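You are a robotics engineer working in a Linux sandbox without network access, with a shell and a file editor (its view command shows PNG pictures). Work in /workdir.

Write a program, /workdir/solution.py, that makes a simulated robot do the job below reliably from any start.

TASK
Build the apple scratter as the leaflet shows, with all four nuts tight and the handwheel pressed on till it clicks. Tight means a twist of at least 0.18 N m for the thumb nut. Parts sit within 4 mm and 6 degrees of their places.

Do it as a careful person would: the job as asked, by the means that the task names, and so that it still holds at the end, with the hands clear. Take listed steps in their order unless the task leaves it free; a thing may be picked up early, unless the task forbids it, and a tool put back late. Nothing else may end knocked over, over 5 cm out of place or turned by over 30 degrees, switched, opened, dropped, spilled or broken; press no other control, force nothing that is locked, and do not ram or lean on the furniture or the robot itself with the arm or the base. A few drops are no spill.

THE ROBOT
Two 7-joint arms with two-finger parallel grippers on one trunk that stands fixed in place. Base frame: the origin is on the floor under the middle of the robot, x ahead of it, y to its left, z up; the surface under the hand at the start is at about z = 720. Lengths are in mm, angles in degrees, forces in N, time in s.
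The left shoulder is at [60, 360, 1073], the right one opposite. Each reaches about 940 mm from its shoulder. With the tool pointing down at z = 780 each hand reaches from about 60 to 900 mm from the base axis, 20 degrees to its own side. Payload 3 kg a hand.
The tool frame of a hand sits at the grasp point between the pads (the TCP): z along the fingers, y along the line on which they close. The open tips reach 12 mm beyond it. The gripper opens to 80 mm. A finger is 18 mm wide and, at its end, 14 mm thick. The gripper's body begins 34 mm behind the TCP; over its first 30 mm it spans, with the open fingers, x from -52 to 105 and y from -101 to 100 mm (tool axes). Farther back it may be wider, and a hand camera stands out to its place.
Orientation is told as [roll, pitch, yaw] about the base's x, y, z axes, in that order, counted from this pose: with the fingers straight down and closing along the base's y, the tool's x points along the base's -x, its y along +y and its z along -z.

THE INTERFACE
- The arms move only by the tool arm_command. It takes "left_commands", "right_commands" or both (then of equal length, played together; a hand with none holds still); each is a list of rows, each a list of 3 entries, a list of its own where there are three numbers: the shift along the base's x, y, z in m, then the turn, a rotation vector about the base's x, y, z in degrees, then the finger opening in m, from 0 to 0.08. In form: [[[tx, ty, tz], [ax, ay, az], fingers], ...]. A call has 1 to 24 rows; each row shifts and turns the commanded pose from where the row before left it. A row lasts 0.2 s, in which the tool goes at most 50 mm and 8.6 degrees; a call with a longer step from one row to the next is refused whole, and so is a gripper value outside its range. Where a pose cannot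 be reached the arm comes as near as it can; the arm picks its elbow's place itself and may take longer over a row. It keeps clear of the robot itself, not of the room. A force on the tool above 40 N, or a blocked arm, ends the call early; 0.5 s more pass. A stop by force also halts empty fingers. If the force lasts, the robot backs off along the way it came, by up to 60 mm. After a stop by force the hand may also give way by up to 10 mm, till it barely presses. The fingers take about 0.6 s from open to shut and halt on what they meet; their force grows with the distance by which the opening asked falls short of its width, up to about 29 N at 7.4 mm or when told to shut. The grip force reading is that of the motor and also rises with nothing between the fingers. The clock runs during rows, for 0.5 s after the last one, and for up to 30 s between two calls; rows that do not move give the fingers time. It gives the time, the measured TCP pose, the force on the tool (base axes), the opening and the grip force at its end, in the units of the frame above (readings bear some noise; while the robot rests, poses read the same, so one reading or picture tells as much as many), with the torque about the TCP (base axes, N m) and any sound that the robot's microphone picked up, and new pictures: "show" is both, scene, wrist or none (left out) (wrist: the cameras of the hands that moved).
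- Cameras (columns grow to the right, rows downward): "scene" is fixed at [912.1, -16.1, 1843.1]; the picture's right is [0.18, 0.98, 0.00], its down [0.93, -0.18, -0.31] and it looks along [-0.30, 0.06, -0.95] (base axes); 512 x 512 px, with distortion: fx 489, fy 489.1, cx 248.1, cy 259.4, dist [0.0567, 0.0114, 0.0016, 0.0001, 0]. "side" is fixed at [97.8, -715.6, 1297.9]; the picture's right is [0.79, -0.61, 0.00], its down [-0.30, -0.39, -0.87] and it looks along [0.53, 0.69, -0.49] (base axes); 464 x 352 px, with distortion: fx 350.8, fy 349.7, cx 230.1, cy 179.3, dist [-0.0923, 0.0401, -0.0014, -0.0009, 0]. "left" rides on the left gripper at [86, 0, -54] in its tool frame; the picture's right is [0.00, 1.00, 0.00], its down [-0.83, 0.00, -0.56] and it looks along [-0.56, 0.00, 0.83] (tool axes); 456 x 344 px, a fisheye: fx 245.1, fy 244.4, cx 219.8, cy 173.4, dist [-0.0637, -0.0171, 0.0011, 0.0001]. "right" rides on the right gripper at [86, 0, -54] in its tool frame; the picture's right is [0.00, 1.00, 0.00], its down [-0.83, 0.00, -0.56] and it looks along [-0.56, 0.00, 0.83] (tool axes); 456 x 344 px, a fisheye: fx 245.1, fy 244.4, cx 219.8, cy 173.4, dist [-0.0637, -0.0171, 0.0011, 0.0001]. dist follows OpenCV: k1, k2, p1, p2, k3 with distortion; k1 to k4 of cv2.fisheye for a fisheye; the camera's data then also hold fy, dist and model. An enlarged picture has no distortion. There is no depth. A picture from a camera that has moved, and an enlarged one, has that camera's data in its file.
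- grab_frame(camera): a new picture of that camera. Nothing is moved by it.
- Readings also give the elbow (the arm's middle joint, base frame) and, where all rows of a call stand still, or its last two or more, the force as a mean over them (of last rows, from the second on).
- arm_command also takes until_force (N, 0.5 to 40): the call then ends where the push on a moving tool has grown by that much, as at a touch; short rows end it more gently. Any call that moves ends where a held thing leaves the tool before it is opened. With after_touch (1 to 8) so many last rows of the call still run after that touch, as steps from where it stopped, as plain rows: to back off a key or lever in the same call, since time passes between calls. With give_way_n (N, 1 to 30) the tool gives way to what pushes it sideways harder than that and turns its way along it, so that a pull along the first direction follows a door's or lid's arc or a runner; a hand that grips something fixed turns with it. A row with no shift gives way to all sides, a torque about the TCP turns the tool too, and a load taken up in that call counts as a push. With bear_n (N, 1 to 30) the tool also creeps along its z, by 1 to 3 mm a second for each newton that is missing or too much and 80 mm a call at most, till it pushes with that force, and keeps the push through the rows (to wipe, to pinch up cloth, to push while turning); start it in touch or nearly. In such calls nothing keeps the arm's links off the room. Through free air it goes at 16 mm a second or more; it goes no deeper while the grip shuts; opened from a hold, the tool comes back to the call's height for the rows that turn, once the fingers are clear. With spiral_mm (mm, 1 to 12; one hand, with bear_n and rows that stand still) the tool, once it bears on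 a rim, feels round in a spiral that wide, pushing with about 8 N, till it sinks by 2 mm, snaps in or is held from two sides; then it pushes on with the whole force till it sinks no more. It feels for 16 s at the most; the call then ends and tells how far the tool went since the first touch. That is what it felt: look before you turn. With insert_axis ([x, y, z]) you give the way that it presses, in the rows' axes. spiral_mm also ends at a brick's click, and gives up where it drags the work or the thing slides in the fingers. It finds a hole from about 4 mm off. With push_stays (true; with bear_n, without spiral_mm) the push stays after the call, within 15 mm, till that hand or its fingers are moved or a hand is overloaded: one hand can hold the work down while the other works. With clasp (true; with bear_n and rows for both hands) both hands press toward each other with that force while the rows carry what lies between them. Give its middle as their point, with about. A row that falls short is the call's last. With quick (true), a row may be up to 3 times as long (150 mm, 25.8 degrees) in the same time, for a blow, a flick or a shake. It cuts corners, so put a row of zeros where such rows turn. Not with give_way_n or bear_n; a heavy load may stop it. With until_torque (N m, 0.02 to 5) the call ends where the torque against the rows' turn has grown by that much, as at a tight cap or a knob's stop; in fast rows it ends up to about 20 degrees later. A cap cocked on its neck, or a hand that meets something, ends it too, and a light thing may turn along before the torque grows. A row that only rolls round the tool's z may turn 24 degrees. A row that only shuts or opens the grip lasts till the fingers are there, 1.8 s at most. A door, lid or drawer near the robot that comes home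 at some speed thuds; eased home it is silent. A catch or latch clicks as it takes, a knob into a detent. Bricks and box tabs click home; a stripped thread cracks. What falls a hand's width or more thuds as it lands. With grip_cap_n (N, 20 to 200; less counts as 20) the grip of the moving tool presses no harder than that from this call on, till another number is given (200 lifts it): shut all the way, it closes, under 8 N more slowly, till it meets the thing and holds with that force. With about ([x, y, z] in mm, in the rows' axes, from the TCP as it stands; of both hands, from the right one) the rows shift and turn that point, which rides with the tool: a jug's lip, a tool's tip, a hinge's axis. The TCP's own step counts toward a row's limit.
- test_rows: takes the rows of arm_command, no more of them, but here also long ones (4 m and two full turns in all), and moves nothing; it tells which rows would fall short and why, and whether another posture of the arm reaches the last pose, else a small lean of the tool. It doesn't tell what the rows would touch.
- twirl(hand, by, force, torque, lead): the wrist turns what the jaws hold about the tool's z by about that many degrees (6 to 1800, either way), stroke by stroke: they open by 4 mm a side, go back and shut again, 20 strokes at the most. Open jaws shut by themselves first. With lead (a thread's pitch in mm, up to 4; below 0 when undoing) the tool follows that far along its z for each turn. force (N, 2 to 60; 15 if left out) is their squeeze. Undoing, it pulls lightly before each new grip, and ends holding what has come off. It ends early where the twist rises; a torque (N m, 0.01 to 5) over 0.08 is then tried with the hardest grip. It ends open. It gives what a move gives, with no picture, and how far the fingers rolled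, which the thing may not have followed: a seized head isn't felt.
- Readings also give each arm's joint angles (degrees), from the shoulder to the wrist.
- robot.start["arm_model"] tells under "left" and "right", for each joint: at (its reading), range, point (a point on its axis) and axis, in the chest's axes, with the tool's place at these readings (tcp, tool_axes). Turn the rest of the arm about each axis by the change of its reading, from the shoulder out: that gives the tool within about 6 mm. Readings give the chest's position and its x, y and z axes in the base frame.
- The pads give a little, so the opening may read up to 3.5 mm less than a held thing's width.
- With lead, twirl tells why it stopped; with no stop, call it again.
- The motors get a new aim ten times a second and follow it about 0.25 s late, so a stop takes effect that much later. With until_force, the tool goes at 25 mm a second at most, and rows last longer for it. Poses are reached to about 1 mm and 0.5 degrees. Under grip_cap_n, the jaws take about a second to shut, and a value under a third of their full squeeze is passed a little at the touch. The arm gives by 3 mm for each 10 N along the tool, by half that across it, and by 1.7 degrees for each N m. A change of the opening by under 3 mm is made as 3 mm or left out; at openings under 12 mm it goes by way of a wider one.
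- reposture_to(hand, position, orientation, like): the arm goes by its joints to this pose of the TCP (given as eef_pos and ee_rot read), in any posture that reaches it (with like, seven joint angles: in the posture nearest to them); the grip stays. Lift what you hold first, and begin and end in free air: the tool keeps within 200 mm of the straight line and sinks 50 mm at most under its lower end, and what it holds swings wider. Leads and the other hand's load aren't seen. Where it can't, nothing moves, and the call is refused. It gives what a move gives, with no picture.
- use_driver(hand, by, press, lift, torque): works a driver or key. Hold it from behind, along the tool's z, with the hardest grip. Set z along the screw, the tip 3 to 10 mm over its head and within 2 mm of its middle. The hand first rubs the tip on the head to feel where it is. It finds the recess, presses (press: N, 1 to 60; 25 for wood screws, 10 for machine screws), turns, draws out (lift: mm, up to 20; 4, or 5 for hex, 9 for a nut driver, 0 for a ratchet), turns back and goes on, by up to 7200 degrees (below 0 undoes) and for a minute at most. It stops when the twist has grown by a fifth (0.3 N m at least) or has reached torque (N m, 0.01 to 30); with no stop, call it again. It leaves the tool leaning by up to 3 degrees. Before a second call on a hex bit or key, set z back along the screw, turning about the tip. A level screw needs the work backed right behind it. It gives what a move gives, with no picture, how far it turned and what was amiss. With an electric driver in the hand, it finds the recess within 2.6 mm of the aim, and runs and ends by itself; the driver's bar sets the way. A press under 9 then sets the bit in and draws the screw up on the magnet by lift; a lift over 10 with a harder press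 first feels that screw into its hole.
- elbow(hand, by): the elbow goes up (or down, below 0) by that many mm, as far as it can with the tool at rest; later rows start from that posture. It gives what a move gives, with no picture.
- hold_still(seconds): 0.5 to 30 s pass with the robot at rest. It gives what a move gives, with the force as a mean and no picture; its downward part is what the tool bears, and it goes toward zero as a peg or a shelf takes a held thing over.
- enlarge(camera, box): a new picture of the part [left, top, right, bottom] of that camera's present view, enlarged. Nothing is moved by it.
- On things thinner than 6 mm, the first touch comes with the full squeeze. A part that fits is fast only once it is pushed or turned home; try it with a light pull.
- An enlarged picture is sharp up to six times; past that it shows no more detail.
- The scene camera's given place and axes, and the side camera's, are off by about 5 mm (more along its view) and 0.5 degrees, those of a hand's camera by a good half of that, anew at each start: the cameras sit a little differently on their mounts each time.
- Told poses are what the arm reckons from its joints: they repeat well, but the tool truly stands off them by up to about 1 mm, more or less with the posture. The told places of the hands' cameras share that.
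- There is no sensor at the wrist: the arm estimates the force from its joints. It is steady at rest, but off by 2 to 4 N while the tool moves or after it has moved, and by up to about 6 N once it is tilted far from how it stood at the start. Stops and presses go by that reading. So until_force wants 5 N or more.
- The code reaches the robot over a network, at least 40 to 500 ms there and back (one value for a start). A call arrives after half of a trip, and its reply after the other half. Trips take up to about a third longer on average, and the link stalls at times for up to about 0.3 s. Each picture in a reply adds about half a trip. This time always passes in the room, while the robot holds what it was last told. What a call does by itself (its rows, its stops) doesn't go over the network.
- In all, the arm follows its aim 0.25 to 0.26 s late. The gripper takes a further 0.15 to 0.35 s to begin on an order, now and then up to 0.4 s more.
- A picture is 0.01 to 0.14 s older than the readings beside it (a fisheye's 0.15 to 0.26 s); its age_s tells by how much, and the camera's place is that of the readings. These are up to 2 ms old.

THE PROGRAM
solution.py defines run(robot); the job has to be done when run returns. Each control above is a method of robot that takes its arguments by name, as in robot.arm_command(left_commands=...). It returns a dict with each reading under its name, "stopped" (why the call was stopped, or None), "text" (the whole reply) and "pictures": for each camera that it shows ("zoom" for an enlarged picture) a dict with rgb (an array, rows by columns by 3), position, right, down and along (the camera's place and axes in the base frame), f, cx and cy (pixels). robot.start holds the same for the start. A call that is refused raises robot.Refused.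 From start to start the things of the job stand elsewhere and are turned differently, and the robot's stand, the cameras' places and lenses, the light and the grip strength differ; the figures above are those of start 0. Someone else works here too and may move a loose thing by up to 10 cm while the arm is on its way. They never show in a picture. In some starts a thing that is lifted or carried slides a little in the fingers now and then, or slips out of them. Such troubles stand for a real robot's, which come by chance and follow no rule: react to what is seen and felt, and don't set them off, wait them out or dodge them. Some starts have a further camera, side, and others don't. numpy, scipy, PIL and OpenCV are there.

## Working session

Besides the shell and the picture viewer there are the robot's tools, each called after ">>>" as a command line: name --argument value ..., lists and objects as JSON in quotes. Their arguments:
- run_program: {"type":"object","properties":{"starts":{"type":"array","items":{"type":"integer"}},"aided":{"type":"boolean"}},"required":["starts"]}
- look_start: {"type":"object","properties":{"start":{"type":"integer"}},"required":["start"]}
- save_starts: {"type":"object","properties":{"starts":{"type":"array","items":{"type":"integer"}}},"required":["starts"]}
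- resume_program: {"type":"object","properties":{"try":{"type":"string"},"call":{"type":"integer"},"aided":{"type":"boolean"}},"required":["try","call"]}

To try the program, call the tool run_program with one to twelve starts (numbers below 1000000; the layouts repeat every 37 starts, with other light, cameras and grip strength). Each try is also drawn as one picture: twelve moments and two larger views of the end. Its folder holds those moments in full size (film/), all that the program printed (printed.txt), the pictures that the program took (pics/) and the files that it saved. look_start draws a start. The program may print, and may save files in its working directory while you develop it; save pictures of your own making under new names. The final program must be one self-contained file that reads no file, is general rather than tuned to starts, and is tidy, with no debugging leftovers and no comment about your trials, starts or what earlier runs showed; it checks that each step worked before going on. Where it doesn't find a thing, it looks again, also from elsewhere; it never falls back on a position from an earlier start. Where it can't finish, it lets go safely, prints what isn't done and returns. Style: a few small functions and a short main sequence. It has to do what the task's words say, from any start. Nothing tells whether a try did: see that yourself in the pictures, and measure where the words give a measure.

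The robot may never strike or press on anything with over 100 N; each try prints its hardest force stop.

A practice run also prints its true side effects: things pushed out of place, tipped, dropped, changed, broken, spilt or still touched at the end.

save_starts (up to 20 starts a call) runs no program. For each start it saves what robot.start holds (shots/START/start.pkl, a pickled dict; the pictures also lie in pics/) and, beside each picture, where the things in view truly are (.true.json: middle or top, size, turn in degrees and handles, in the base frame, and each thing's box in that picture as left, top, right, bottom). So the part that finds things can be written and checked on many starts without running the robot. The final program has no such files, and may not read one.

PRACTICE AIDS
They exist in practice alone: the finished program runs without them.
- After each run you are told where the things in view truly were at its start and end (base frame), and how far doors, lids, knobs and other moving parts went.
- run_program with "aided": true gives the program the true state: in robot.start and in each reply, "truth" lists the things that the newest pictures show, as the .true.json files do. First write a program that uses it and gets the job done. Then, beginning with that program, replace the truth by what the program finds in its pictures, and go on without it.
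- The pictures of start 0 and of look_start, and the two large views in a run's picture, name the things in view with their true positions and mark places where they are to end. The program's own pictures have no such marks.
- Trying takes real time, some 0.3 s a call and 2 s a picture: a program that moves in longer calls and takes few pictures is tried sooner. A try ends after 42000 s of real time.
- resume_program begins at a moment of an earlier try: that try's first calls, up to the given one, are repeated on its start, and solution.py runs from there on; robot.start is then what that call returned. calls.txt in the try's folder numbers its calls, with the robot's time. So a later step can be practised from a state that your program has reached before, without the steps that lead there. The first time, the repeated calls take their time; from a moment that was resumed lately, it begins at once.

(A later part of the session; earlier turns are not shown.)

```bash
cd /workdir; cat dev/i_act.py
```

```text
# ---------------------------------------------------------------- taking and placing parts

# How far from its seat a part first meets the scratter.
ENTRY = dict(dish=5, cheek=141, bush=26, board=60, drum=36, rail=41, hopper=19, nut=11, wheel=20.5)
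THREAD_TOP, PITCH = 7.3, 1.25
SURE = 0.45


class Load:
    """A part in the fingers: its pose in the tool's frame, the gap that it leaves, and where it came from."""

    def __init__(self, kind, grip, width, home):
        self.kind, self.shape, self.grip, self.width, self.home = kind, SHAPES[kind], grip, width, home


def travel(arm, bench, goal):
    """Up, across above everything near the way, and down to the goal."""
    start, points = arm.tool, cloud(bench.things())
    bulk = [carry(at, shape.corners) for shape, at in gripper(80)]
    bulk += [carry(arm.load.grip, arm.load.shape.corners)] if arm.load else []
    offsets = np.vstack([np.vstack([np.vstack(bulk) @ tool[:3, :3].T, arm.posture(tool)[0] - tool[:3, 3]])
                         for tool in [start] + arm.path(start, goal)])
    near = from_line(points[:, :2], start[:2, 3], goal[:2, 3]) < np.linalg.norm(offsets[:, :2], axis=1).max() + 50
    height = max(points[near, 2].max(initial=TABLE + 50) - offsets[:, 2].min() + 20, goal[2, 3])
    over_start, over_goal = (raised(m, max(0, height - m[2, 3])) for m in (start, goal))
    arm.must_go(over_start, over_start, over_goal, over_goal, goal, pace=32, rest=3)


def sight(arm, part, others):
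    """Measures from close by where the part lies."""
    view = arm.look(carry(part.pose, part.shape.corners))
    item = single(part.kind, part.pose, (3, 3, 0.3, 0, 0, 3 * (part.kind != 'nut')))
    search([view], item, others, np.array([6, 6, 0, 0, 0, min(5, 300 / part.shape.size) * (part.kind != 'nut')]))
    item.guess = item.pose
    refine([view], [item], others)
    if item.match < SURE:
        raise Trouble(f'the {part.kind} is not where it was')
    part.pose = item.pose


def check_grip(arm):
    if abs(arm.read('finger_gap') + 0.8 - arm.load.width) > min(3.5, arm.load.width - 1.5):
        kind, arm.load = arm.load.kind, None
        raise Trouble(f'the {kind} is not in the fingers')


def feel(arm, others):
    """Measures how the load lies in the fingers; tells by how much it has slid."""
    check_grip(arm)
    load, tool = arm.load, arm.tool
    view = arm.look(carry(tool @ load.grip, load.shape.corners))
    still, slid = (Item([(load.shape, load.grip)], tool, (2, 1, 2, 0.5, 3, 0.7)) for _ in range(2))
    search([view], slid, others, np.array([7, 0, 5, 0, 9, 0]), 1.0)
    slid.guess = slid.pose
    for item in (still, slid):
        refine([view], [item], others, rounds=(2, 1, 0.5))
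    shift = inv(tool) @ (slid if slid.match > still.match + 0.02 else still).pose
    load.grip = shift @ load.grip
    return np.abs(as_step(shift)).max()


def descend(arm, tool):
    """Comes down to the pose, feeling for anything in the way; tells whether it got there."""
    if arm.go(raised(tool, 22), until_force=8):
        return False
    arm.settle(raised(tool, 22), 0.5)
    return not arm.go(tool, pace=4, rest=2, until_force=7)


def pick(bench, move):
    arm, part, hold = move.arm, move.part, move.hold
    others, grasp = [other.body for other in bench.things(but=part)], inv(part.pose) @ move.tool
    arm.opening = hold.opening
    travel(arm, bench, raised(move.tool, 70))
    sight(arm, part, others)
    tool = part.pose @ grasp
    if not (arm.reaches(tool) and descend(arm, tool)):
        arm.failed.append(move.tool)
        raise Trouble(f'the hand does not get at the {part.kind}')
    if part.kind == 'drum':
        arm.fingers(14)
        arm.go(tool @ pose(x=5.3), pace=2, rest=2)
    arm.fingers(0)
    arm.load = Load(part.kind, inv(arm.tool) @ tool @ inv(hold.pose), hold.width, tool @ inv(hold.pose))
    check_grip(arm)
    bench.loose.remove(part)
    arm.must_go(raised(arm.tool, 30), pace=8, rest=3)
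    feel(arm, others)


def release(arm):
    arm.fingers(min(80, arm.load.width + 12))
    arm.load = None


def lay_down(arm, bench, where):
    """Puts the load on the table, or back into its stand."""
    load = arm.load
    travel(arm, bench, raised(where, 45) @ inv(load.grip))
    feel(arm, [other.body for other in bench.things()])
    arm.settle(raised(where, 25) @ inv(load.grip), 0.6)
    arm.go(raised(where, -2) @ inv(load.grip), pace=4, until_force=6)
    bench.loose.append(Part(load.kind, where))
    release(arm)
    arm.must_go(raised(arm.tool, 70), pace=20, rest=3)
    sight(arm, bench.loose[-1], [other.body for other in bench.things(but=bench.loose[-1])])


def over_seat(arm, bench, seat, height):
    """The tool's pose that holds the load so far out of its seat."""
    return pose(*height * bench.way(arm.load.kind)) @ bench.base @ seat @ inv(arm.load.grip)


def off_seat(arm, bench, seat):
    return (arm.tool @ arm.load.grip - bench.base @ seat)[:3, 3] @ bench.way(arm.load.kind)


def aim(arm, bench, seat, height, ranges=None):
    """Holds the load before its seat and measures both the load and the scratter in one picture."""
    arm.settle(over_seat(arm, bench, seat, height))
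    view, load = arm.look(), arm.load
    scratter, held = bench.scratter(), Item([(load.shape, load.grip)], arm.tool, (0.7, 0.3, 0.7, 0.1, 1, 0.3))
    if ranges:
        search([view], scratter, bench.around() + held.bodies, np.array(ranges), 1.0)
        scratter.guess = scratter.pose
    refine([view], [scratter, held], bench.around(), rounds=(2, 1, 0.6))
    if scratter.match < SURE:
        raise Trouble('the scratter is not where it was')
    bench.stand(scratter.pose)
    load.grip = inv(arm.tool) @ held.pose @ load.grip


def insert(arm, bench, seat):
    """Takes the load into its seat; where it lands on a rim, tries again a little aside."""
    kind, others = arm.load.kind, [thing.body for thing in bench.things()]
    entry, end = ENTRY[kind], dict(nut=THREAD_TOP, wheel=4).get(kind, 0)
    travel(arm, bench, over_seat(arm, bench, seat, entry + (55 if kind == 'wheel' else 20)))
    arm.way = bench.way(kind)
    feel(arm, others)
    aim(arm, bench, seat, entry + 15, (6, 6, 0, 0, 0, 2))
    for aside in ((0, 0), (0, 0), (0.6, 0), (-0.6, 0), (0, 0.6), (0, -0.6)):
        aim(arm, bench, seat, entry + 5)
        aim(arm, bench, seat, entry + 5)
        target = seat @ pose(*aside)
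        arm.settle(over_seat(arm, bench, target, entry + 3))
        stopped = arm.go(over_seat(arm, bench, target, entry - 4), pace=2, rest=2, until_force=6)
        if not stopped and feel(arm, others) < 2:
            arm.go(pose(*(end - 3 - off_seat(arm, bench, seat)) * arm.way) @ arm.tool, pace=5, until_force=8)
        feel(arm, others)
        if off_seat(arm, bench, seat) < end + 2:
            return
        arm.must_go(pose(*(entry + 5 - off_seat(arm, bench, seat)) * arm.way) @ arm.tool, until_force=15)
        feel(arm, others)
    raise Trouble(f'the {kind} does not go in')


def seen_off_seat(arm, bench, kind, seat, spread, points=None):
    """By a new picture, the step from its seat to where the part is, and how well it was made out."""
    view, scratter, item = arm.look(points), bench.scratter(), single(kind, bench.base @ seat, spread)
    refine([view], [scratter, item], bench.around(), rounds=(2, 1, 0.6))
    return as_step(inv(scratter.pose @ seat) @ item.pose), item.match


def confirm(arm, bench, kind, seat):
    """Lets go of the fitted part, draws back and looks whether it sits in its place."""
    release(arm)
    arm.must_go(pose(*70 * arm.way) @ arm.tool, pace=15, rest=3)
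    arm.way = EZ
    step, match = seen_off_seat(arm, bench, kind, seat, (2, 2, 2, 1, 1, 1))
    if match < 0.7 * SURE or np.linalg.norm(step[:3]) > 3.8 or np.linalg.norm(step[3:]) > 5:
        raise Trouble(f'the {kind} does not sit in its place')
    bench.built.append((kind, seat))


# ---------------------------------------------------------------- nuts and handwheel

def on_nut(bench, seat, height, yaw):
    """The tool's pose on a nut that is so high above its seat; at yaw 0 the camera is on the outer side."""
    return bench.base @ pose(*seat[:2, 3], seat[2, 3] + height + 23, yaw=yaw - 90 * np.sign(seat[1, 3])) @ DOWN


def window(arm, bench, seat):
    """The yaws from which and to which the hand can turn the nut, clear of the funnel."""
    yaws = [yaw for yaw in range(45, -46, -5) if freedom(arm, on_nut(bench, seat, 0, yaw)) > 1.5]
    return (yaws[0], yaws[-1]) if yaws else (0, 0)


def start_nut(arm, bench, seat):
    """Turns the held nut onto the first thread and lets go of it."""
    now = as_step(inv(on_nut(bench, seat, 0, 0)) @ arm.tool)[5]
    arm.go(arm.tool @ pose(yaw=max(0, -window(arm, bench, seat)[1] - now)))
    release(arm)
    bench.built.append(('nut', seat))
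    bench.untight = [seat, THREAD_TOP]


def nut_height(arm, bench):
    """Measures how high the nut still stands above its seat."""
    seat, height = bench.untight
    view = arm.look(carry(bench.base @ seat, list(itertools.product((-22, 22), (-22, 22), (-12, 32)))))
    rest = Bench(bench.base, bench.built[:-1]).scratter((1, 1, 0.7, 0.05, 0.05, 0.3))
    nut = single('nut', bench.base @ raised(seat, height), (0.4, 0.4, 2, 0, 0, 0))
    refine([view], [rest, nut], rounds=(2, 1, 0.5))
    if nut.match < SURE:
        raise Trouble('the nut is not on its rod')
    bench.untight[1] = (nut.pose - rest.pose @ seat)[2, 3]
    return bench.untight[1]


def strokes(sweep, count):
    """Rows that grip the nut, turn it, let go, turn back and follow it down."""
    zero, turns = [0, 0, 0], [[0, 0, sweep / 4]] * 4
    return ([[zero, zero, 0]] + [[zero, np.negative(turn).tolist(), 0] for turn in turns] + [[zero, zero, 0.034]]
            + [[zero, turn, 0.034] for turn in turns] + [[[0, 0, -PITCH * sweep / 360e3], zero, 0.034]]) * count


def tighten(arms, bench):
    """Runs the nut down, watching it sink, and then twists it tight."""
    seat = bench.untight[0]
    arm = alone(arms, max(arms, key=lambda arm: np.subtract(*window(arm, bench, seat)) + 35 * (arm.tool[2, 3] < 950)))
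    first, last = window(arm, bench, seat)
    arm.opening = 34
    if np.linalg.norm((arm.tool - on_nut(bench, seat, THREAD_TOP, 0))[:3, 3]) > 10:
        travel(arm, bench, on_nut(bench, seat, 40, first))
        arm.must_go(on_nut(bench, seat, THREAD_TOP, first), until_force=8)
    for _ in range(50):
        arm.settle(on_nut(bench, seat, max(0, bench.untight[1]), first), 0.6)
        count = min(2, int((nut_height(arm, bench) - 0.7) / (PITCH * (first - last) / 360)))
        if count > 0:
            arm.link.call('arm_command', **{arm.name + '_commands': strokes(first - last, count)})
            continue
        reply = arm.link.call('twirl', hand=arm.name, by=min(60, first - last), lead=PITCH, torque=0.3)
        if 'torque asked for' in str(reply['stopped']):
            arm.must_go(raised(arm.tool, 40), pace=15)
            bench.untight = []
            return
    raise Trouble('the nut does not get tight')


def back_up(arm, bench):
    """Sets the open fingertips against the cheek opposite the handwheel."""
    points, way = cloud(bench.things()), -bench.base[:3, 0]
    tools = [bench.base @ pose(-70, 0, 110, pitch=-lean) @ pose(z=12, yaw=yaw) @ DOWN
             for lean in (60, 50, 70, 40) for yaw in (0, 180)]
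    tool = max(tools, key=lambda tool: room(arm, pose(*20 * way) @ tool, 40, points, way))
    arm.opening = 40
    travel(arm, bench, pose(*50 * way) @ tool)
    arm.way = way
    arm.must_go(pose(*16 * way) @ tool, pace=10, rest=2)
    arm.go(pose(*2 * way) @ tool, pace=2, until_force=5)


def close_in(arms, distance):
    """Moves both hands toward what lies between them; the one that only backs it goes less far."""
    rows = {arm.name + '_commands': arm.rows([pose(*-distance * (1 if arm.load else 0.65) * arm.way) @ arm.tool] * 4)
            for arm in arms}
    return arms[0].link.call('arm_command', **rows)['stopped']


def press_wheel(arms, arm, bench):
    """Presses the wheel on against the other hand, a little harder each time, till it clicks."""
    other, link, depth = arms[arms[0] is arm], arm.link, 0
    link.sounds = ''
    back_up(other, bench)
    while 'snap' not in link.sounds and depth < 40 and abs(np.dot(arm.read('force'), arm.way)) < 36:
        depth += 1.5
        if close_in(arms, 1.5):
            depth = 0
            break
    close_in(arms, -depth - 2)
    withdraw(other)
    if 'snap' not in link.sounds:
        raise Trouble('the handwheel did not click')
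```

```bash
cd /workdir; cat dev/b_shape.py dev/c_parts.py
```

```text
# ---------------------------------------------------------------- shapes

class Shape:
    """Convex solids, and rows of edge points: place, direction, the normals of both faces, radius of the rounding."""

    def __init__(self, bevel=0.6, spacing=3.0):
        self.bevel, self.spacing = bevel, spacing
        self.hulls, self.rows, self.marks = [], [], []

    def along(self, a, b):
        n = max(1, round(np.linalg.norm(b - a) / self.spacing))
        return a + np.outer((np.arange(n) + 0.5) / n, b - a)

    @staticmethod
    def edge(points, direction, face_a, face_b, radius):
        columns = [np.broadcast_to(v, points.shape) for v in (points, direction, face_a, face_b)]
        return np.column_stack(columns + [np.full(len(points), radius)])

    def solid(self, corners, edges=True):
        hull = ConvexHull(corners)
        self.hulls.append(hull)
        for i, j in itertools.combinations(range(len(hull.simplices)), 2) if edges else ():
            ends = np.intersect1d(hull.simplices[i], hull.simplices[j])
            a, b = hull.equations[[i, j], :3]
            if len(ends) == 2 and a @ b < 0.9:
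                p, q = hull.points[ends]
                self.rows.append(self.edge(self.along(p, q), unit(q - p), a, b, self.bevel))
        return self

    def box(self, x, y, z, mirror='', edges=True):
        corners = np.array(list(itertools.product(x, y, z)), float)
        for sx, sy in itertools.product((1, -1)[:1 + ('x' in mirror)], (1, -1)[:1 + ('y' in mirror)]):
            self.solid(corners * [sx, sy, 1], edges)
        return self

    def ring(self, centre, axis, radius, side=1):
        """The rim of a round face that looks along axis; with side -1, of a hole in such a face."""
        u = unit(np.cross(axis, EY + 0.3 * EX))
        a = np.linspace(0, 2 * np.pi, max(24, round(2 * np.pi * radius / self.spacing)), endpoint=False)
        out = np.outer(np.cos(a), u) + np.outer(np.sin(a), np.cross(axis, u))
        return self.edge(centre + radius * out, np.cross(axis, out), axis, side * out, self.bevel)

    def rod(self, a, b, radius):
        a, b = np.array(a, float), np.array(b, float)
        axis = unit(b - a)
        rim = self.ring(a, -axis, radius)
        corners = rim[np.linspace(0, len(rim), 12, endpoint=False).astype(int), :3]
        self.solid(np.vstack([corners, corners + b - a]), edges=False)
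        self.rows += [rim, self.ring(b, axis, radius)]
        self.marks += [self.edge(self.along(a, b), side * axis, 0, 0, radius) for side in (1, -1)]
        return self

    def turned(self, profile):
        """The round edges of a (radius, z) profile that runs up the outside and back down the inside."""
        profile = np.array(profile, float)
        normals = unit(np.diff(profile, axis=0)) @ [[0, -1], [1, 0]]
        for (radius, z), a, b in zip(profile[1:], normals, normals[1:]):
            rim = self.ring(z * EZ, EZ, radius)
            out = rim[:, 9:12]
            self.marks.append(self.edge(rim[:, :3], rim[:, 3:6], a[0] * out + a[1] * EZ, b[0] * out + b[1] * EZ, 0))
        return self

    def holes(self, places, z, radius):
        self.marks += [self.ring(np.array([x, y, z]), EZ, radius, -1) for x, y in places]
        return self

    def done(self):
        """Drops the edge points that lie buried or on a seam, and turns those in a nook outward."""
        planes = [np.unique(h.equations.round(5), axis=0) for h in self.hulls]
        most = max(map(len, planes))
        self.planes = np.array([np.vstack([p] + [p[:1]] * (most - len(p))) for p in planes], np.float32)
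        self.corners = np.vstack([h.points for h in self.hulls])
        self.cover = ConvexHull(self.corners).equations
        self.centre = (self.corners.min(0) + self.corners.max(0)) / 2
        self.size = np.linalg.norm(self.corners - self.centre, axis=1).max()
        rows = np.vstack(self.rows + [np.zeros((0, 13))])
        p, a, b = rows[:, :3], rows[:, 6:9], rows[:, 9:12]
        over_a, over_b, over_both = (self.distance(p + 0.4 * d) < 0 for d in (a - b, b - a, a + b))
        nook = over_both & (over_a ^ over_b)
        a[nook & over_a] *= -1
        b[nook & over_b] *= -1
        rows[nook, 12] = 0
        self.rows = np.vstack([rows[nook | ~(over_a | over_b | over_both)]] + self.marks)
        return self

    def skin(self):
        """Points on the outer faces, on a lattice that includes the solids' edges."""
        spacing, found = max(5, self.size / 20), []
        for hull in self.hulls:
            for face in np.unique(hull.equations.round(4), axis=0):
                corners = hull.points[np.abs(hull.points @ face[:3] + face[3]) < 0.05]
                u = unit(corners[1] - corners[0])
                axes = np.array([u, np.cross(face[:3], u)])
                flat = (corners - corners[0]) @ axes.T
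                lines = [np.linspace(a, b, 2 + int((b - a) / spacing)) for a, b in zip(flat.min(0), flat.max(0))]
                points = np.vstack([corners, corners[0] + np.array(list(itertools.product(*lines))) @ axes])
                points = points[(points @ hull.equations[:, :3].T + hull.equations[:, 3]).max(1) < 0.05]
                found.append(points[self.distance(points + 0.3 * face[:3]) > 0.1])
        found = np.vstack(found)
        return found[np.unique((found / 3).round(), axis=0, return_index=True)[1]]

    def levels(self, points):
        return self.planes[..., :3] @ np.float32(points).T + self.planes[..., 3:]

    def distance(self, points):
        """How far the points lie outside the shape, at least; below zero inside it."""
        return self.levels(points).max(1).min(0)

    def blocks(self, points, eye):
        """Which of the lines from the points to the eye pass through the shape."""
        way = eye - points
        t = np.clip(((self.centre - points) * way).sum(1) / (way * way).sum(1), 0, 1)
        near = np.linalg.norm(points + t[:, None] * way - self.centre, axis=1) < self.size
        rate = self.planes[..., :3] @ np.float32(way[near]).T + 1e-6
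        t = -self.levels(points[near]) / rate
        near[near] = (np.where(rate < 0, t, 0).max(1).clip(0) < np.where(rate > 0, t, 1).min(1).clip(None, 1)).any(0)
        return near


# ---------------------------------------------------------------- the parts (origin: middle of the underside)

RODS = [(x, y) for x in (60, -60) for y in (80, -80)]
ROD_TOP = 161.0


def base_shape():
    s = Shape(0.8, 4).box((-82, 82), (-105, 105), (2, 15))
    s.box((44, 82), (-105, 105), (15, 20), 'x').box((-44, 44), (64, 105), (15, 20), 'y')
    s.bevel, s.spacing = 1.0, 2.5
    for x, y in RODS:
        s.rod((x, y, 20), (x, y, ROD_TOP), 3.95)
    return s.done()


def dish_shape():
    s = Shape(1.0).box((-41, 41), (-61, 61), (0, 3), edges=False)
    s.box((40, 42.5), (-56, 56), (3, 30), 'x', edges=False).box((-36, 36), (60, 62.5), (3, 30), 'y', edges=False)
    for sign, (out, along, half, length) in itertools.product((1, -1), ((EX, EY, 42.5, 54), (EY, EX, 62.5, 34))):
        for inset, z, side, up in ((0, 30, 1, 1), (2.8, 30, -1, 1), (1.2, 0, 1, -1)):
            middle = sign * (half - inset) * out + z * EZ
            line = s.along(middle - length * along, middle + length * along)
            s.marks.append(s.edge(line, along, up * EZ, side * sign * out, 1.0))
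    return s.done()


def cheek_shape():
    s = Shape().box((-10, 10), (-95, 95), (0, 41.5)).box((-10, 10), (-33.5, 33.5), (41.5, 78.5))
    s.box((-10, 10), (13, 33.5), (78.5, 100), 'y').box((-5.5, 10), (33.5, 42.5), (41.5, 100), 'y')
    return s.box((-10, 10), (42.5, 95), (41.5, 100), 'y').holes([(0, 80), (0, -80)], 100, 4.5).done()


def bush_shape():
    s = Shape(0.8, 1.2).box((-10.5, 10.5), (-12.2, 12.2), (4.5, 14)).box((-10.5, 10.5), (5.5, 12.2), (14, 26), 'y')
    return s.box((10.5, 13), (-16, 16), (0, 14), 'x').box((10.5, 13), (5.5, 16), (14, 26), 'xy').done()


def board_shape():
    return Shape(0.6, 2.5).box((-53.5, 53.5), (-4, 4), (0, 59)).box((-48.5, 48.5), (-4, 4), (59, 80)).done()


def drum_shape():
    """The origin lies on the axle, in the middle of the barrel."""
    s = Shape(0.6, 2.5)
    for a, b, radius in ((-78, -46, 4.9), (-46, 46, 27), (46, 80.5, 4.9), (80.5, 89.5, 9), (89.5, 110, 4.9)):
        s.rod((a, 0, 0), (b, 0, 0), radius)
    return s.done()


def rail_shape():
    return Shape(0.7).box((-10, 10), (-95, 95), (0, 22)).holes([(0, 80), (0, -80)], 22, 4.5).done()


def hopper_shape():
    s = Shape(0.6, 4).box((-71, 71), (-95, 95), (0, 8)).holes(RODS, 8, 4.7)
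    levels = ((45, 36.5, 8), (63.5, 38.2, 62))
    for side in (1, -1):
        s.solid([(end * x, side * (y - wall), z) for end in (1, -1) for wall in (0, 5.2) for x, y, z in levels])
        s.solid([(side * (x - wall), end * (y - 5.2), z) for end in (1, -1) for wall in (0, 5.2) for x, y, z in levels])
    return s.done()


def nut_shape():
    return Shape(0.3, 1.5).rod((0, 0, 0), (0, 0, 9), 9.4).rod((0, 0, 9), (0, 0, 22), 13.2).holes([(0, 0)], 22, 4.2).done()


def wheel_shape():
    s = Shape(1.5, 2).rod((0, 0, 0), (0, 0, 26.8), 13).rod((49.5, 0, 30), (49.5, 0, 51), 8)
    s.rows.clear()
    s.turned([(13, 0), (13, 26.8), (11.8, 28), (5.4, 28), (5.4, 0)])
    s.turned([(55, 0), (58, 3), (58, 9), (55, 12), (48, 12), (48, 0), (55, 0)])
    for a in range(0, 360, 72):
        s.solid(carry(pose(yaw=a), list(itertools.product((13, 47.5), (-3.7, 3.7), (2, 10)))))
    for a in range(0, 360, 24):
        s.solid([carry(pose(yaw=a + k), (r, 0, z)) for k in (0, 24) for r in (49.3, 55) for z in (0, 12)], edges=False)
    return s.done()


def leaflet_shape():
    """The leaning sheet and the room under it; the origin lies in the middle of its foot."""
    s = Shape(0.5, 8).box((0, 16), (-211, 211), (0, 4), edges=False)
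    s.solid([(x, y, z) for y in (-211, 211) for x, z in ((0, 4), (160, 4), (160, 243))], edges=False)
    slope = unit(np.array([160.0, 0, 240]))
    face, (a, b) = np.cross(slope, EY), np.array([(0, -211, 4.5), (0, 211, 4.5)])
    s.marks.append(s.edge(s.along(a, b), EY, face, -slope, 0.5))
    s.marks += [s.edge(s.along(foot, foot + 270 * slope), slope, face, out, 0.5) for foot, out in ((a, -EY), (b, EY))]
    return s.done()


SHAPES = dict(base=base_shape(), dish=dish_shape(), cheek=cheek_shape(), bush=bush_shape(), board=board_shape(),
              drum=drum_shape(), rail=rail_shape(), hopper=hopper_shape(), nut=nut_shape(), wheel=wheel_shape(),
              leaflet=leaflet_shape(),
              rack=Shape().box((-70, 70), (-15, 15), (-8, 14)).done(),
              cradle=Shape().box((-75, 75), (-31, 31), (-38, -28)).box((49, 69), (-22, 22), (-28, 7), 'x').done())


def hand_shapes(grow):
    """A finger, from its pad outward, and the gripper's body with the camera; grown by so much all round."""
    finger = Shape().box((-9 - grow, 9 + grow), (-grow, 13.5 + grow), (-10, 12 + grow / 3), edges=False)
    finger.solid([(x, y, z) for x in (-11 - grow, 11 + grow)
                  for z, inner, outer in ((-10, 8, 14), (-26, 9, 25), (-36, 9, 25))
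                  for y in (inner - grow, outer + grow)], edges=False)
    body = Shape().solid([(side * (x + grow), y, z) for side in (1, -1) for y in (-101, 101)
                          for x, z in ((18, -34.5 + grow), (24, -60), (31, -135))], edges=False)
    if not grow:
        body.box((-55, 0), (-16, 16), (-135, -48), edges=False).box((0, 80), (-7, 7), (-135, -75), edges=False)
        body.box((73, 110), (-13, 13), (-135, -50), edges=False)
    return finger.done(), body.done()


HAND, HAND_OUTLINE = hand_shapes(0), hand_shapes(3)


def gripper(gap, shapes=HAND):
    finger, body = shapes
    return [(finger, pose(y=gap / 2)), (finger, pose(y=-gap / 2, yaw=180)), (body, np.eye(4))]
```

```bash
cd /workdir; cat dev/d_edge.py dev/e_find.py
```

```text
# ---------------------------------------------------------------- fitting shapes to pictures

class Item:
    """Shapes fixed in one frame whose pose is fitted; spread tells how far its six freedoms may go from the guess."""

    def __init__(self, members, where, spread):
        self.members, self.pose, self.guess = members, where.copy(), where.copy()
        self.spread = np.array(spread, float)
        self.match = self.seen = 0.0

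    @property
    def bodies(self):
        return [(shape, self.pose @ at) for shape, at in self.members]


def single(kind, where, spread):
    return Item([(SHAPES[kind], np.eye(4))], where, spread)


class View:
    """A picture with its lens, and the camera's pose corrected by the mount's error."""

    def __init__(self, picture, mount_error=None, gap=None):
        self.lens = {k: v for k, v in picture.items() if k != 'rgb'}
        self.rgb = cv2.GaussianBlur(np.float32(picture['rgb']), (0, 0), 0.7)
        self.told = np.eye(4)
        self.told[:3] = np.column_stack([picture[k] for k in ('right', 'down', 'along', 'position')])
        self.told[:3, :3] = Rotation.from_matrix(self.told[:3, :3]).as_matrix()
        self.mount_error = mount_error or Item([], np.eye(4), np.zeros(6))
        self.tool, self.shares = self.told @ inv(MOUNT), None
        self.own = [] if gap is None else [(shape, self.tool @ at) for shape, at in gripper(gap, HAND_OUTLINE)]

    @property
    def pose(self):
        return self.told @ self.mount_error.pose

    def project(self, points):
        x, y, z = np.moveaxis(carry(inv(self.pose), points), -1, 0)
        lens, z_ahead = self.lens, np.maximum(z, 1e-3)
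        if lens.get('model') == 'fisheye':
            r = np.hypot(x, y) + 1e-9
            angle = np.minimum(np.arctan2(r, z), 1.4)
            bent = angle * np.polyval(np.r_[lens['dist'][::-1], 1], angle ** 2)
            a, b = bent * x / r, bent * y / r
        else:
            a, b = np.clip(x / z_ahead, -3, 3), np.clip(y / z_ahead, -3, 3)
            if 'dist' in lens:
                k1, k2, p1, p2, k3 = lens['dist']
                r2 = a * a + b * b
                g = 1 + r2 * (k1 + r2 * (k2 + r2 * k3))
                a, b = a * g + 2 * p1 * a * b + p2 * (r2 + 2 * a * a), b * g + p1 * (r2 + 2 * b * b) + 2 * p2 * a * b
        return np.float32(np.stack([lens['f'] * a + lens['cx'], lens.get('fy', lens['f']) * b + lens['cy']], -1))

    def shows(self, points, margin=3):
        pixels = self.project(points)
        inside = ((pixels > margin) & (pixels < np.array(self.rgb.shape[1::-1]) - 1 - margin)).all(-1)
        ahead = unit(points - self.pose[:3, 3]) @ self.pose[:3, 2]
        return inside & (ahead > 0.55)

    def clear(self, points, bodies):
        """Which points are in the picture with none of the bodies in front of them."""
        good = self.shows(points)
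        for shape, where in self.own + list(bodies):
            back = inv(where)
            good[good] = ~shape.blocks(carry(back, points[good]), carry(back, self.pose[:3, 3]))
        return good

    def sample(self, points, image=None):
        """The picture's values at a two-dimensional array of points."""
        pixels = self.project(points)
        return cv2.remap(self.rgb if image is None else image, pixels[..., 0], pixels[..., 1], cv2.INTER_LINEAR,
                         borderMode=cv2.BORDER_REPLICATE)


def outline(view, shape, where, bodies):
    """The shape's edge points that the view shows, their directions and the directions across them."""
    rows = shape.rows
    p, t, a, b, radius = rows[:, :3], rows[:, 3:6], rows[:, 6:9], rows[:, 9:12], rows[:, 12:]
    sight = unit(carry(inv(where), view.pose[:3, 3]) - p)
    across = np.cross(t, sight)
    steep = np.linalg.norm(across, axis=1) > 0.25
    across = unit(across) * np.where((across * (a + b)).sum(1) < 0, -1, 1)[:, None]
    facing = np.sort([(a * sight).sum(1), (b * sight).sum(1)], axis=0)
    crease = facing[0] > 0
    out = np.where(crease[:, None], unit(a + b), across)
    p = p + radius * (out - a - b)
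    keep = steep & ((facing[1] > 0.05) & ~(crease & (facing[0] < 0.12)) | ~a.any(1))
    keep[keep] = view.clear(carry(where, (p + (0.25 + 0.6 * radius * a.any(1)[:, None]) * out)[keep]), bodies)
    turn = where[:3, :3].T
    return carry(where, p[keep]), t[keep] @ turn, across[keep] @ turn


class Edges:
    """The edges that a picture shows across each point of an item's outline, within reach."""

    def __init__(self, view, item, bodies, reach):
        self.view, self.item = view, item
        self.points, along, self.across = map(np.vstack, zip(*(outline(view, *b, bodies) for b in item.bodies)))
        self.count = len(self.points)
        if not self.count:
            return
        self.pixel = np.median(np.linalg.norm(self.points - view.pose[:3, 3], axis=1)) / view.lens['f']
        self.pixel = max(self.pixel, 0.2)
        self.step = 0.6 * self.pixel
        half = int(reach / self.step) + 6
        self.offsets = np.arange(-half, half + 1) * self.step
        line = self.points[:, None] + self.offsets[:, None] * self.across[:, None]
        colour = sum(view.sample(line + k * self.pixel * along[:, None]) for k in (-1.5, 0, 1.5)) / 3
        slope = cv2.Sobel(cv2.GaussianBlur(colour, (7, 1), 1.0), cv2.CV_32F, 1, 0, ksize=1)
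        slope = np.sqrt((slope ** 2).sum(2) + 3 * slope.var(2) * 3)
        left, mid, right = slope[:, :-2], slope[:, 1:-1], slope[:, 2:]
        contrast = (mid / (cv2.blur(colour.mean(2), (9, 1))[:, 1:-1] + 30)) ** 2
        self.strength = np.where((mid > left) & (mid >= right), contrast / (contrast + 0.05 ** 2), 0)
        self.strength[:, :2] = self.strength[:, -2:] = 0
        shift = 0.5 * (right - left) / np.maximum(2 * mid - left - right, 1e-6)
        self.places = self.offsets[1:-1] + shift.clip(-0.5, 0.5) * self.step

    def rates(self, frame):
        """How fast each point moves across its edge as the given frame is nudged."""
        p, m = carry(inv(frame), self.points), self.across @ frame[:3, :3]
        return np.c_[m, np.radians(np.cross(p, m))]

    def nearest(self, offsets, width):
        """For each point the best edge near the given offset, and how good it is."""
        worth = self.strength * np.exp(-0.5 * ((self.places - offsets[:, None]) / width) ** 2)
        index = np.arange(self.count), worth.argmax(1)
        return self.places[index], worth[index]

    def agreement(self, steps, width):
        """How well the outline would lie on edges after each of these steps of the item."""
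        reach = int(2.5 * width / self.step) + 1
        soft = np.max([np.roll(self.strength, k, 1) * np.exp(-0.5 * (k * self.step / width) ** 2)
                       for k in range(-reach, reach + 1)], axis=0)
        soft -= soft.mean(1, keepdims=True)
        soft[:, [0, -1]] = 0
        some = np.arange(0, self.count, 1 + self.count // 250)
        index = np.float32(self.rates(self.item.pose)[some] / self.step) @ np.float32(steps.T) + soft.shape[1] / 2
        index = index.astype(np.int32).clip(0, soft.shape[1] - 1)
        return np.take_along_axis(soft[some], index, 1).mean(0) * self.count


def gather(views, items, others, reach):
    bodies = [b for item in items for b in item.bodies] + list(others)
    found = (Edges(view, item, bodies, reach) for view in views for item in items)
    return [e for e in found if e.count]


def search(views, item, others, ranges, grain=0.7):
    """Moves the item to the best pose on a grid that spans ranges (mm and degrees) around it."""
    arm = np.r_[1, 1, 1, [np.radians(max(shape.size for shape, _ in item.members))] * 3]
    axes = [np.linspace(-r, r, 1 + 2 * int(np.ceil(r * k / grain))) for r, k in zip(ranges, arm)]
    steps = np.stack(np.meshgrid(*axes), -1).reshape(-1, 6)
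    sets = gather(views, [item], others, np.linalg.norm(ranges * arm) + 1)
    if sets:
        score = sum(e.agreement(steps, max(0.7 * grain, e.pixel)) for e in sets)
        item.pose = item.pose @ nudge(steps[score.argmax()])


def refine(views, items, others=(), mounts=(), rounds=(1.0, 0.5)):
    """Fits the items' poses, and the given mounts' errors, so that the outlines lie on the pictures' edges."""
    unknown = list(items) + list(mounts)
    sets = []
    for width in rounds:
        sets = gather(views, items, others, 3 * width + 0.5)
        rates = [np.hstack([e.rates(u.pose) if u is e.item else
                            -e.rates(e.view.pose) if u is e.view.mount_error else np.zeros((e.count, 6))
                            for u in unknown]) for e in sets]
        firm = np.concatenate([1 / (u.spread + 1e-3) ** 2 for u in unknown])
        home = np.concatenate([as_step(inv(u.pose) @ u.guess) for u in unknown])
        step = np.zeros(len(firm))
        for narrow in (1, 1, 0.8, 0.7, 0.6, 0.6):
            matrix, vector = np.diag(firm), firm * home
            for e, rate in zip(sets, rates):
                place, worth = e.nearest(rate @ step, max(width * narrow, 0.9 * e.pixel))
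                weighted = rate.T * worth / (0.5 + 1.5 * e.pixel) ** 2
                matrix, vector = matrix + weighted @ rate, vector + weighted @ place
            step = np.linalg.solve(matrix, vector)
        for u, part in zip(unknown, step.reshape(-1, 6)):
            u.pose = u.pose @ nudge(part)
    for item in items:
        worth = [e.nearest(rate @ step, max(0.4, e.pixel))[1] for e, rate in zip(sets, rates) if e.item is item]
        item.seen = sum(map(len, worth)) / sum(len(shape.rows) for shape, _ in item.members)
        item.match = np.concatenate(worth).mean() if worth else 0.0


# ---------------------------------------------------------------- finding things

# A colour is told against the table's, in logarithms: brightness, redness, yellowness; and how far each may stray.
COLOURS = dict(table=((0.05, 0, -0.015), (0.28, 0.016, 0.035)), walnut=((-0.68, 0.155, -0.01), (0.22, 0.03, 0.09)),
               white=((0.22, -0.015, -0.18), (0.3, 0.02, 0.045)), oak=((-0.4, 0.11, 0.22), (0.25, 0.035, 0.11)),
               bronze=((-0.74, -0.06, 0.66), (0.35, 0.08, 0.22)), lime=((0.1, -0.08, 0.11), (0.2, 0.02, 0.055)),
               beech=((0.1, 0.02, 0.1), (0.22, 0.018, 0.045)), green=((-0.55, -0.42, 0.03), (0.28, 0.09, 0.04)),
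               black=((-1.1, 0.015, -0.14), (0.25, 0.03, 0.08)), red=((-0.73, 0.65, -0.08), (0.25, 0.15, 0.1)))

# rest: the origin's height over the table; level: the height of the slice that is sought; period: the turn after
# which that slice looks the same; turns: those that only the edges tell apart.
Look = collections.namedtuple('Look', 'count colour rest level period turns')
LOOKS = dict(base=Look(1, 'walnut', 0, 14, 180, [0]), leaflet=Look(1, 'white', 0, 3, 1, [0]),
             hopper=Look(1, 'green', 0, 7, 180, [0]), cheek=Look(2, 'oak', 0, 98, 180, [0, 180]),
             dish=Look(1, 'white', 0, 2, 180, [0]), board=Look(2, 'lime', 8, 78, 180, [0]),
             drum=Look(1, 'beech', 38, 6, 180, [*range(-36, 37, 9), *range(144, 217, 9)]),
             rail=Look(2, 'green', 0, 20, 180, [0]), wheel=Look(1, 'red', 0, 7, 72, range(0, 360, 72)),
             bush=Look(2, 'bronze', 0, 12, 1, range(0, 180, 15)), nut=Look(4, 'black', 0, 20, 1, [0]))
CELL = 3.0
BENCH = np.stack(np.meshgrid(np.arange(200, 1120, CELL), np.arange(-720, 720, CELL), indexing='ij'), -1)
FLAT = (3, 3, 0.3, 0, 0, 3)


class Part:
    def __init__(self, kind, where):
        self.kind, self.pose, self.shape = kind, where, SHAPES[kind]

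    @property
    def body(self):
        return self.shape, self.pose


def on_bench(places, height):
    return np.dstack([places, np.full(places.shape[:2], TABLE + height)])


def colour_shares(view):
    """For each colour, a picture of how likely each pixel is to have it."""
    ground = on_bench(BENCH[30:200:4, 60:-60:4], 0)
    table = np.median(view.sample(ground)[view.shows(ground)], axis=0)
    logs = np.log(view.rgb + 6) - np.log(table + 6)
    tones = logs @ np.float32([[1 / 3, 1, 0], [1 / 3, -1.5, 1], [1 / 3, 0.5, -1]])
    odds = {name: (1 + (((tones - np.float32(mean)) / np.float32(stray)) ** 2).sum(2) / 8) ** -5 / np.prod(stray)
            for name, (mean, stray) in COLOURS.items()}
    return {name: np.float32(value / (sum(odds.values()) + 0.5)) for name, value in odds.items()}


def trust(view, points):
    """How good a look the view has at the points: best from close by and from straight above."""
    way = view.pose[:3, 3] - points
    return view.shows(points) * unit(way)[..., 2].clip(0) ** 4 / np.linalg.norm(way, axis=-1)


def colour_map(views, look):
    """How surely each place of the bench has the colour at the slice's height, in all views together."""
    points = on_bench(BENCH, look.rest + look.level)
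    total, weights = np.zeros(BENCH.shape[:2]), np.full(BENCH.shape[:2], 2e-5)
    for view in views:
        if view.shares is None:
            view.shares = colour_shares(view)
        free = np.ones(view.rgb.shape[:2], np.float32)
        for shape, where in view.own[:2]:
            cv2.fillConvexPoly(free, cv2.convexHull(np.int32(view.project(carry(where, shape.corners)))), 0)
        share, free = np.moveaxis(view.sample(points, np.dstack([view.shares[look.colour], free])), -1, 0)
        weight = free * trust(view, points)
        total, weights = total + weight * share, weights + weight
    return np.float32(total / weights)


def candidates(kind, views, known):
    """The poses where the slice of such a part fits the colours, best first, each with its score."""
    shape, look = SHAPES[kind], LOOKS[kind]
    seen = colour_map(views, look)
    half = np.linalg.norm(shape.corners[:, :2], axis=1).max() // CELL + 5
    line = np.arange(-half, half + 1) * CELL
    patch = np.stack(np.meshgrid(line, line, look.level, indexing='ij'), -1).reshape(-1, 3)
    yaws, scores = np.arange(0, look.period, min(5, 400 / shape.size)), []
    for yaw in yaws:
        gap = shape.distance(carry(pose(yaw=-yaw), patch)).reshape(len(line), -1)
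        inside, around = gap < 0, (gap > 2) & (gap < 11)
        stencil = np.float32(inside / inside.sum() - 0.8 * around / around.sum())
        scores.append(cv2.filter2D(seen, -1, stencil, borderType=cv2.BORDER_CONSTANT))
    best, turns = np.max(scores, 0) * (BENCH[..., 0] < 980), yaws[np.argmax(scores, 0)]
    while best.max() > 0.12:
        index = np.unravel_index(best.argmax(), best.shape)
        part = Part(kind, pose(*BENCH[index], TABLE + look.rest, yaw=turns[index]))
        if not any(overlap(part, other) for other in known):
            yield part.pose, best[index]
        best[np.linalg.norm(BENCH - BENCH[index], axis=-1) < max(20, 0.25 * shape.size)] = 0


def overlap(part, other):
    core = part.shape.centre + 0.5 * (part.shape.corners - part.shape.centre)
    points = carry(inv(other.pose) @ part.pose, np.vstack([core, part.shape.centre]))
    return ((points @ other.shape.cover[:, :3].T + other.shape.cover[:, 3]).max(1) < 0).mean() > 0.15


def fit_turned(views, kind, where, others, turns, ranges, rounds=(1.5, 1.0, 0.6)):
    """Fits the part in each of the turns and returns the fit that lies best on the edges."""
    items = [single(kind, where @ pose(yaw=turn), FLAT) for turn in turns]
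    for item in items:
        search(views, item, others, np.array(ranges), 1.0)
        item.guess = item.pose
        refine(views, [item], others, rounds=rounds)
    return max(items, key=lambda item: item.match)


def find(kind, count, views, known):
    """Up to so many parts of the kind, other than the known things."""
    found, others = [], [part.body for part in known]
    guesses = list(itertools.islice(candidates(kind, views, known), count + 2))
    for where, score in guesses[:count] + [guess for guess in guesses[count:] if guess[1] > 0.75 * guesses[count - 1][1]]:
        middle = carry(where, [SHAPES[kind].centre])
        nearest = sorted(views, key=lambda view: -(trust(view, middle) * (0.2 + view.clear(middle, others)))[0])[:4]
        ranges = (7, 7, 0, 0, 0, min(8, 500 / SHAPES[kind].size))
        item = fit_turned(nearest, kind, where, others, LOOKS[kind].turns, ranges)
        found.append((score * item.match, Part(kind, item.pose)))
    parts = []
    for worth, part in sorted(found, key=lambda entry: -entry[0]):
        if worth > 0.1 and not any(overlap(part, other) for other in parts):
            parts.append(part)
    return parts[:count]
```

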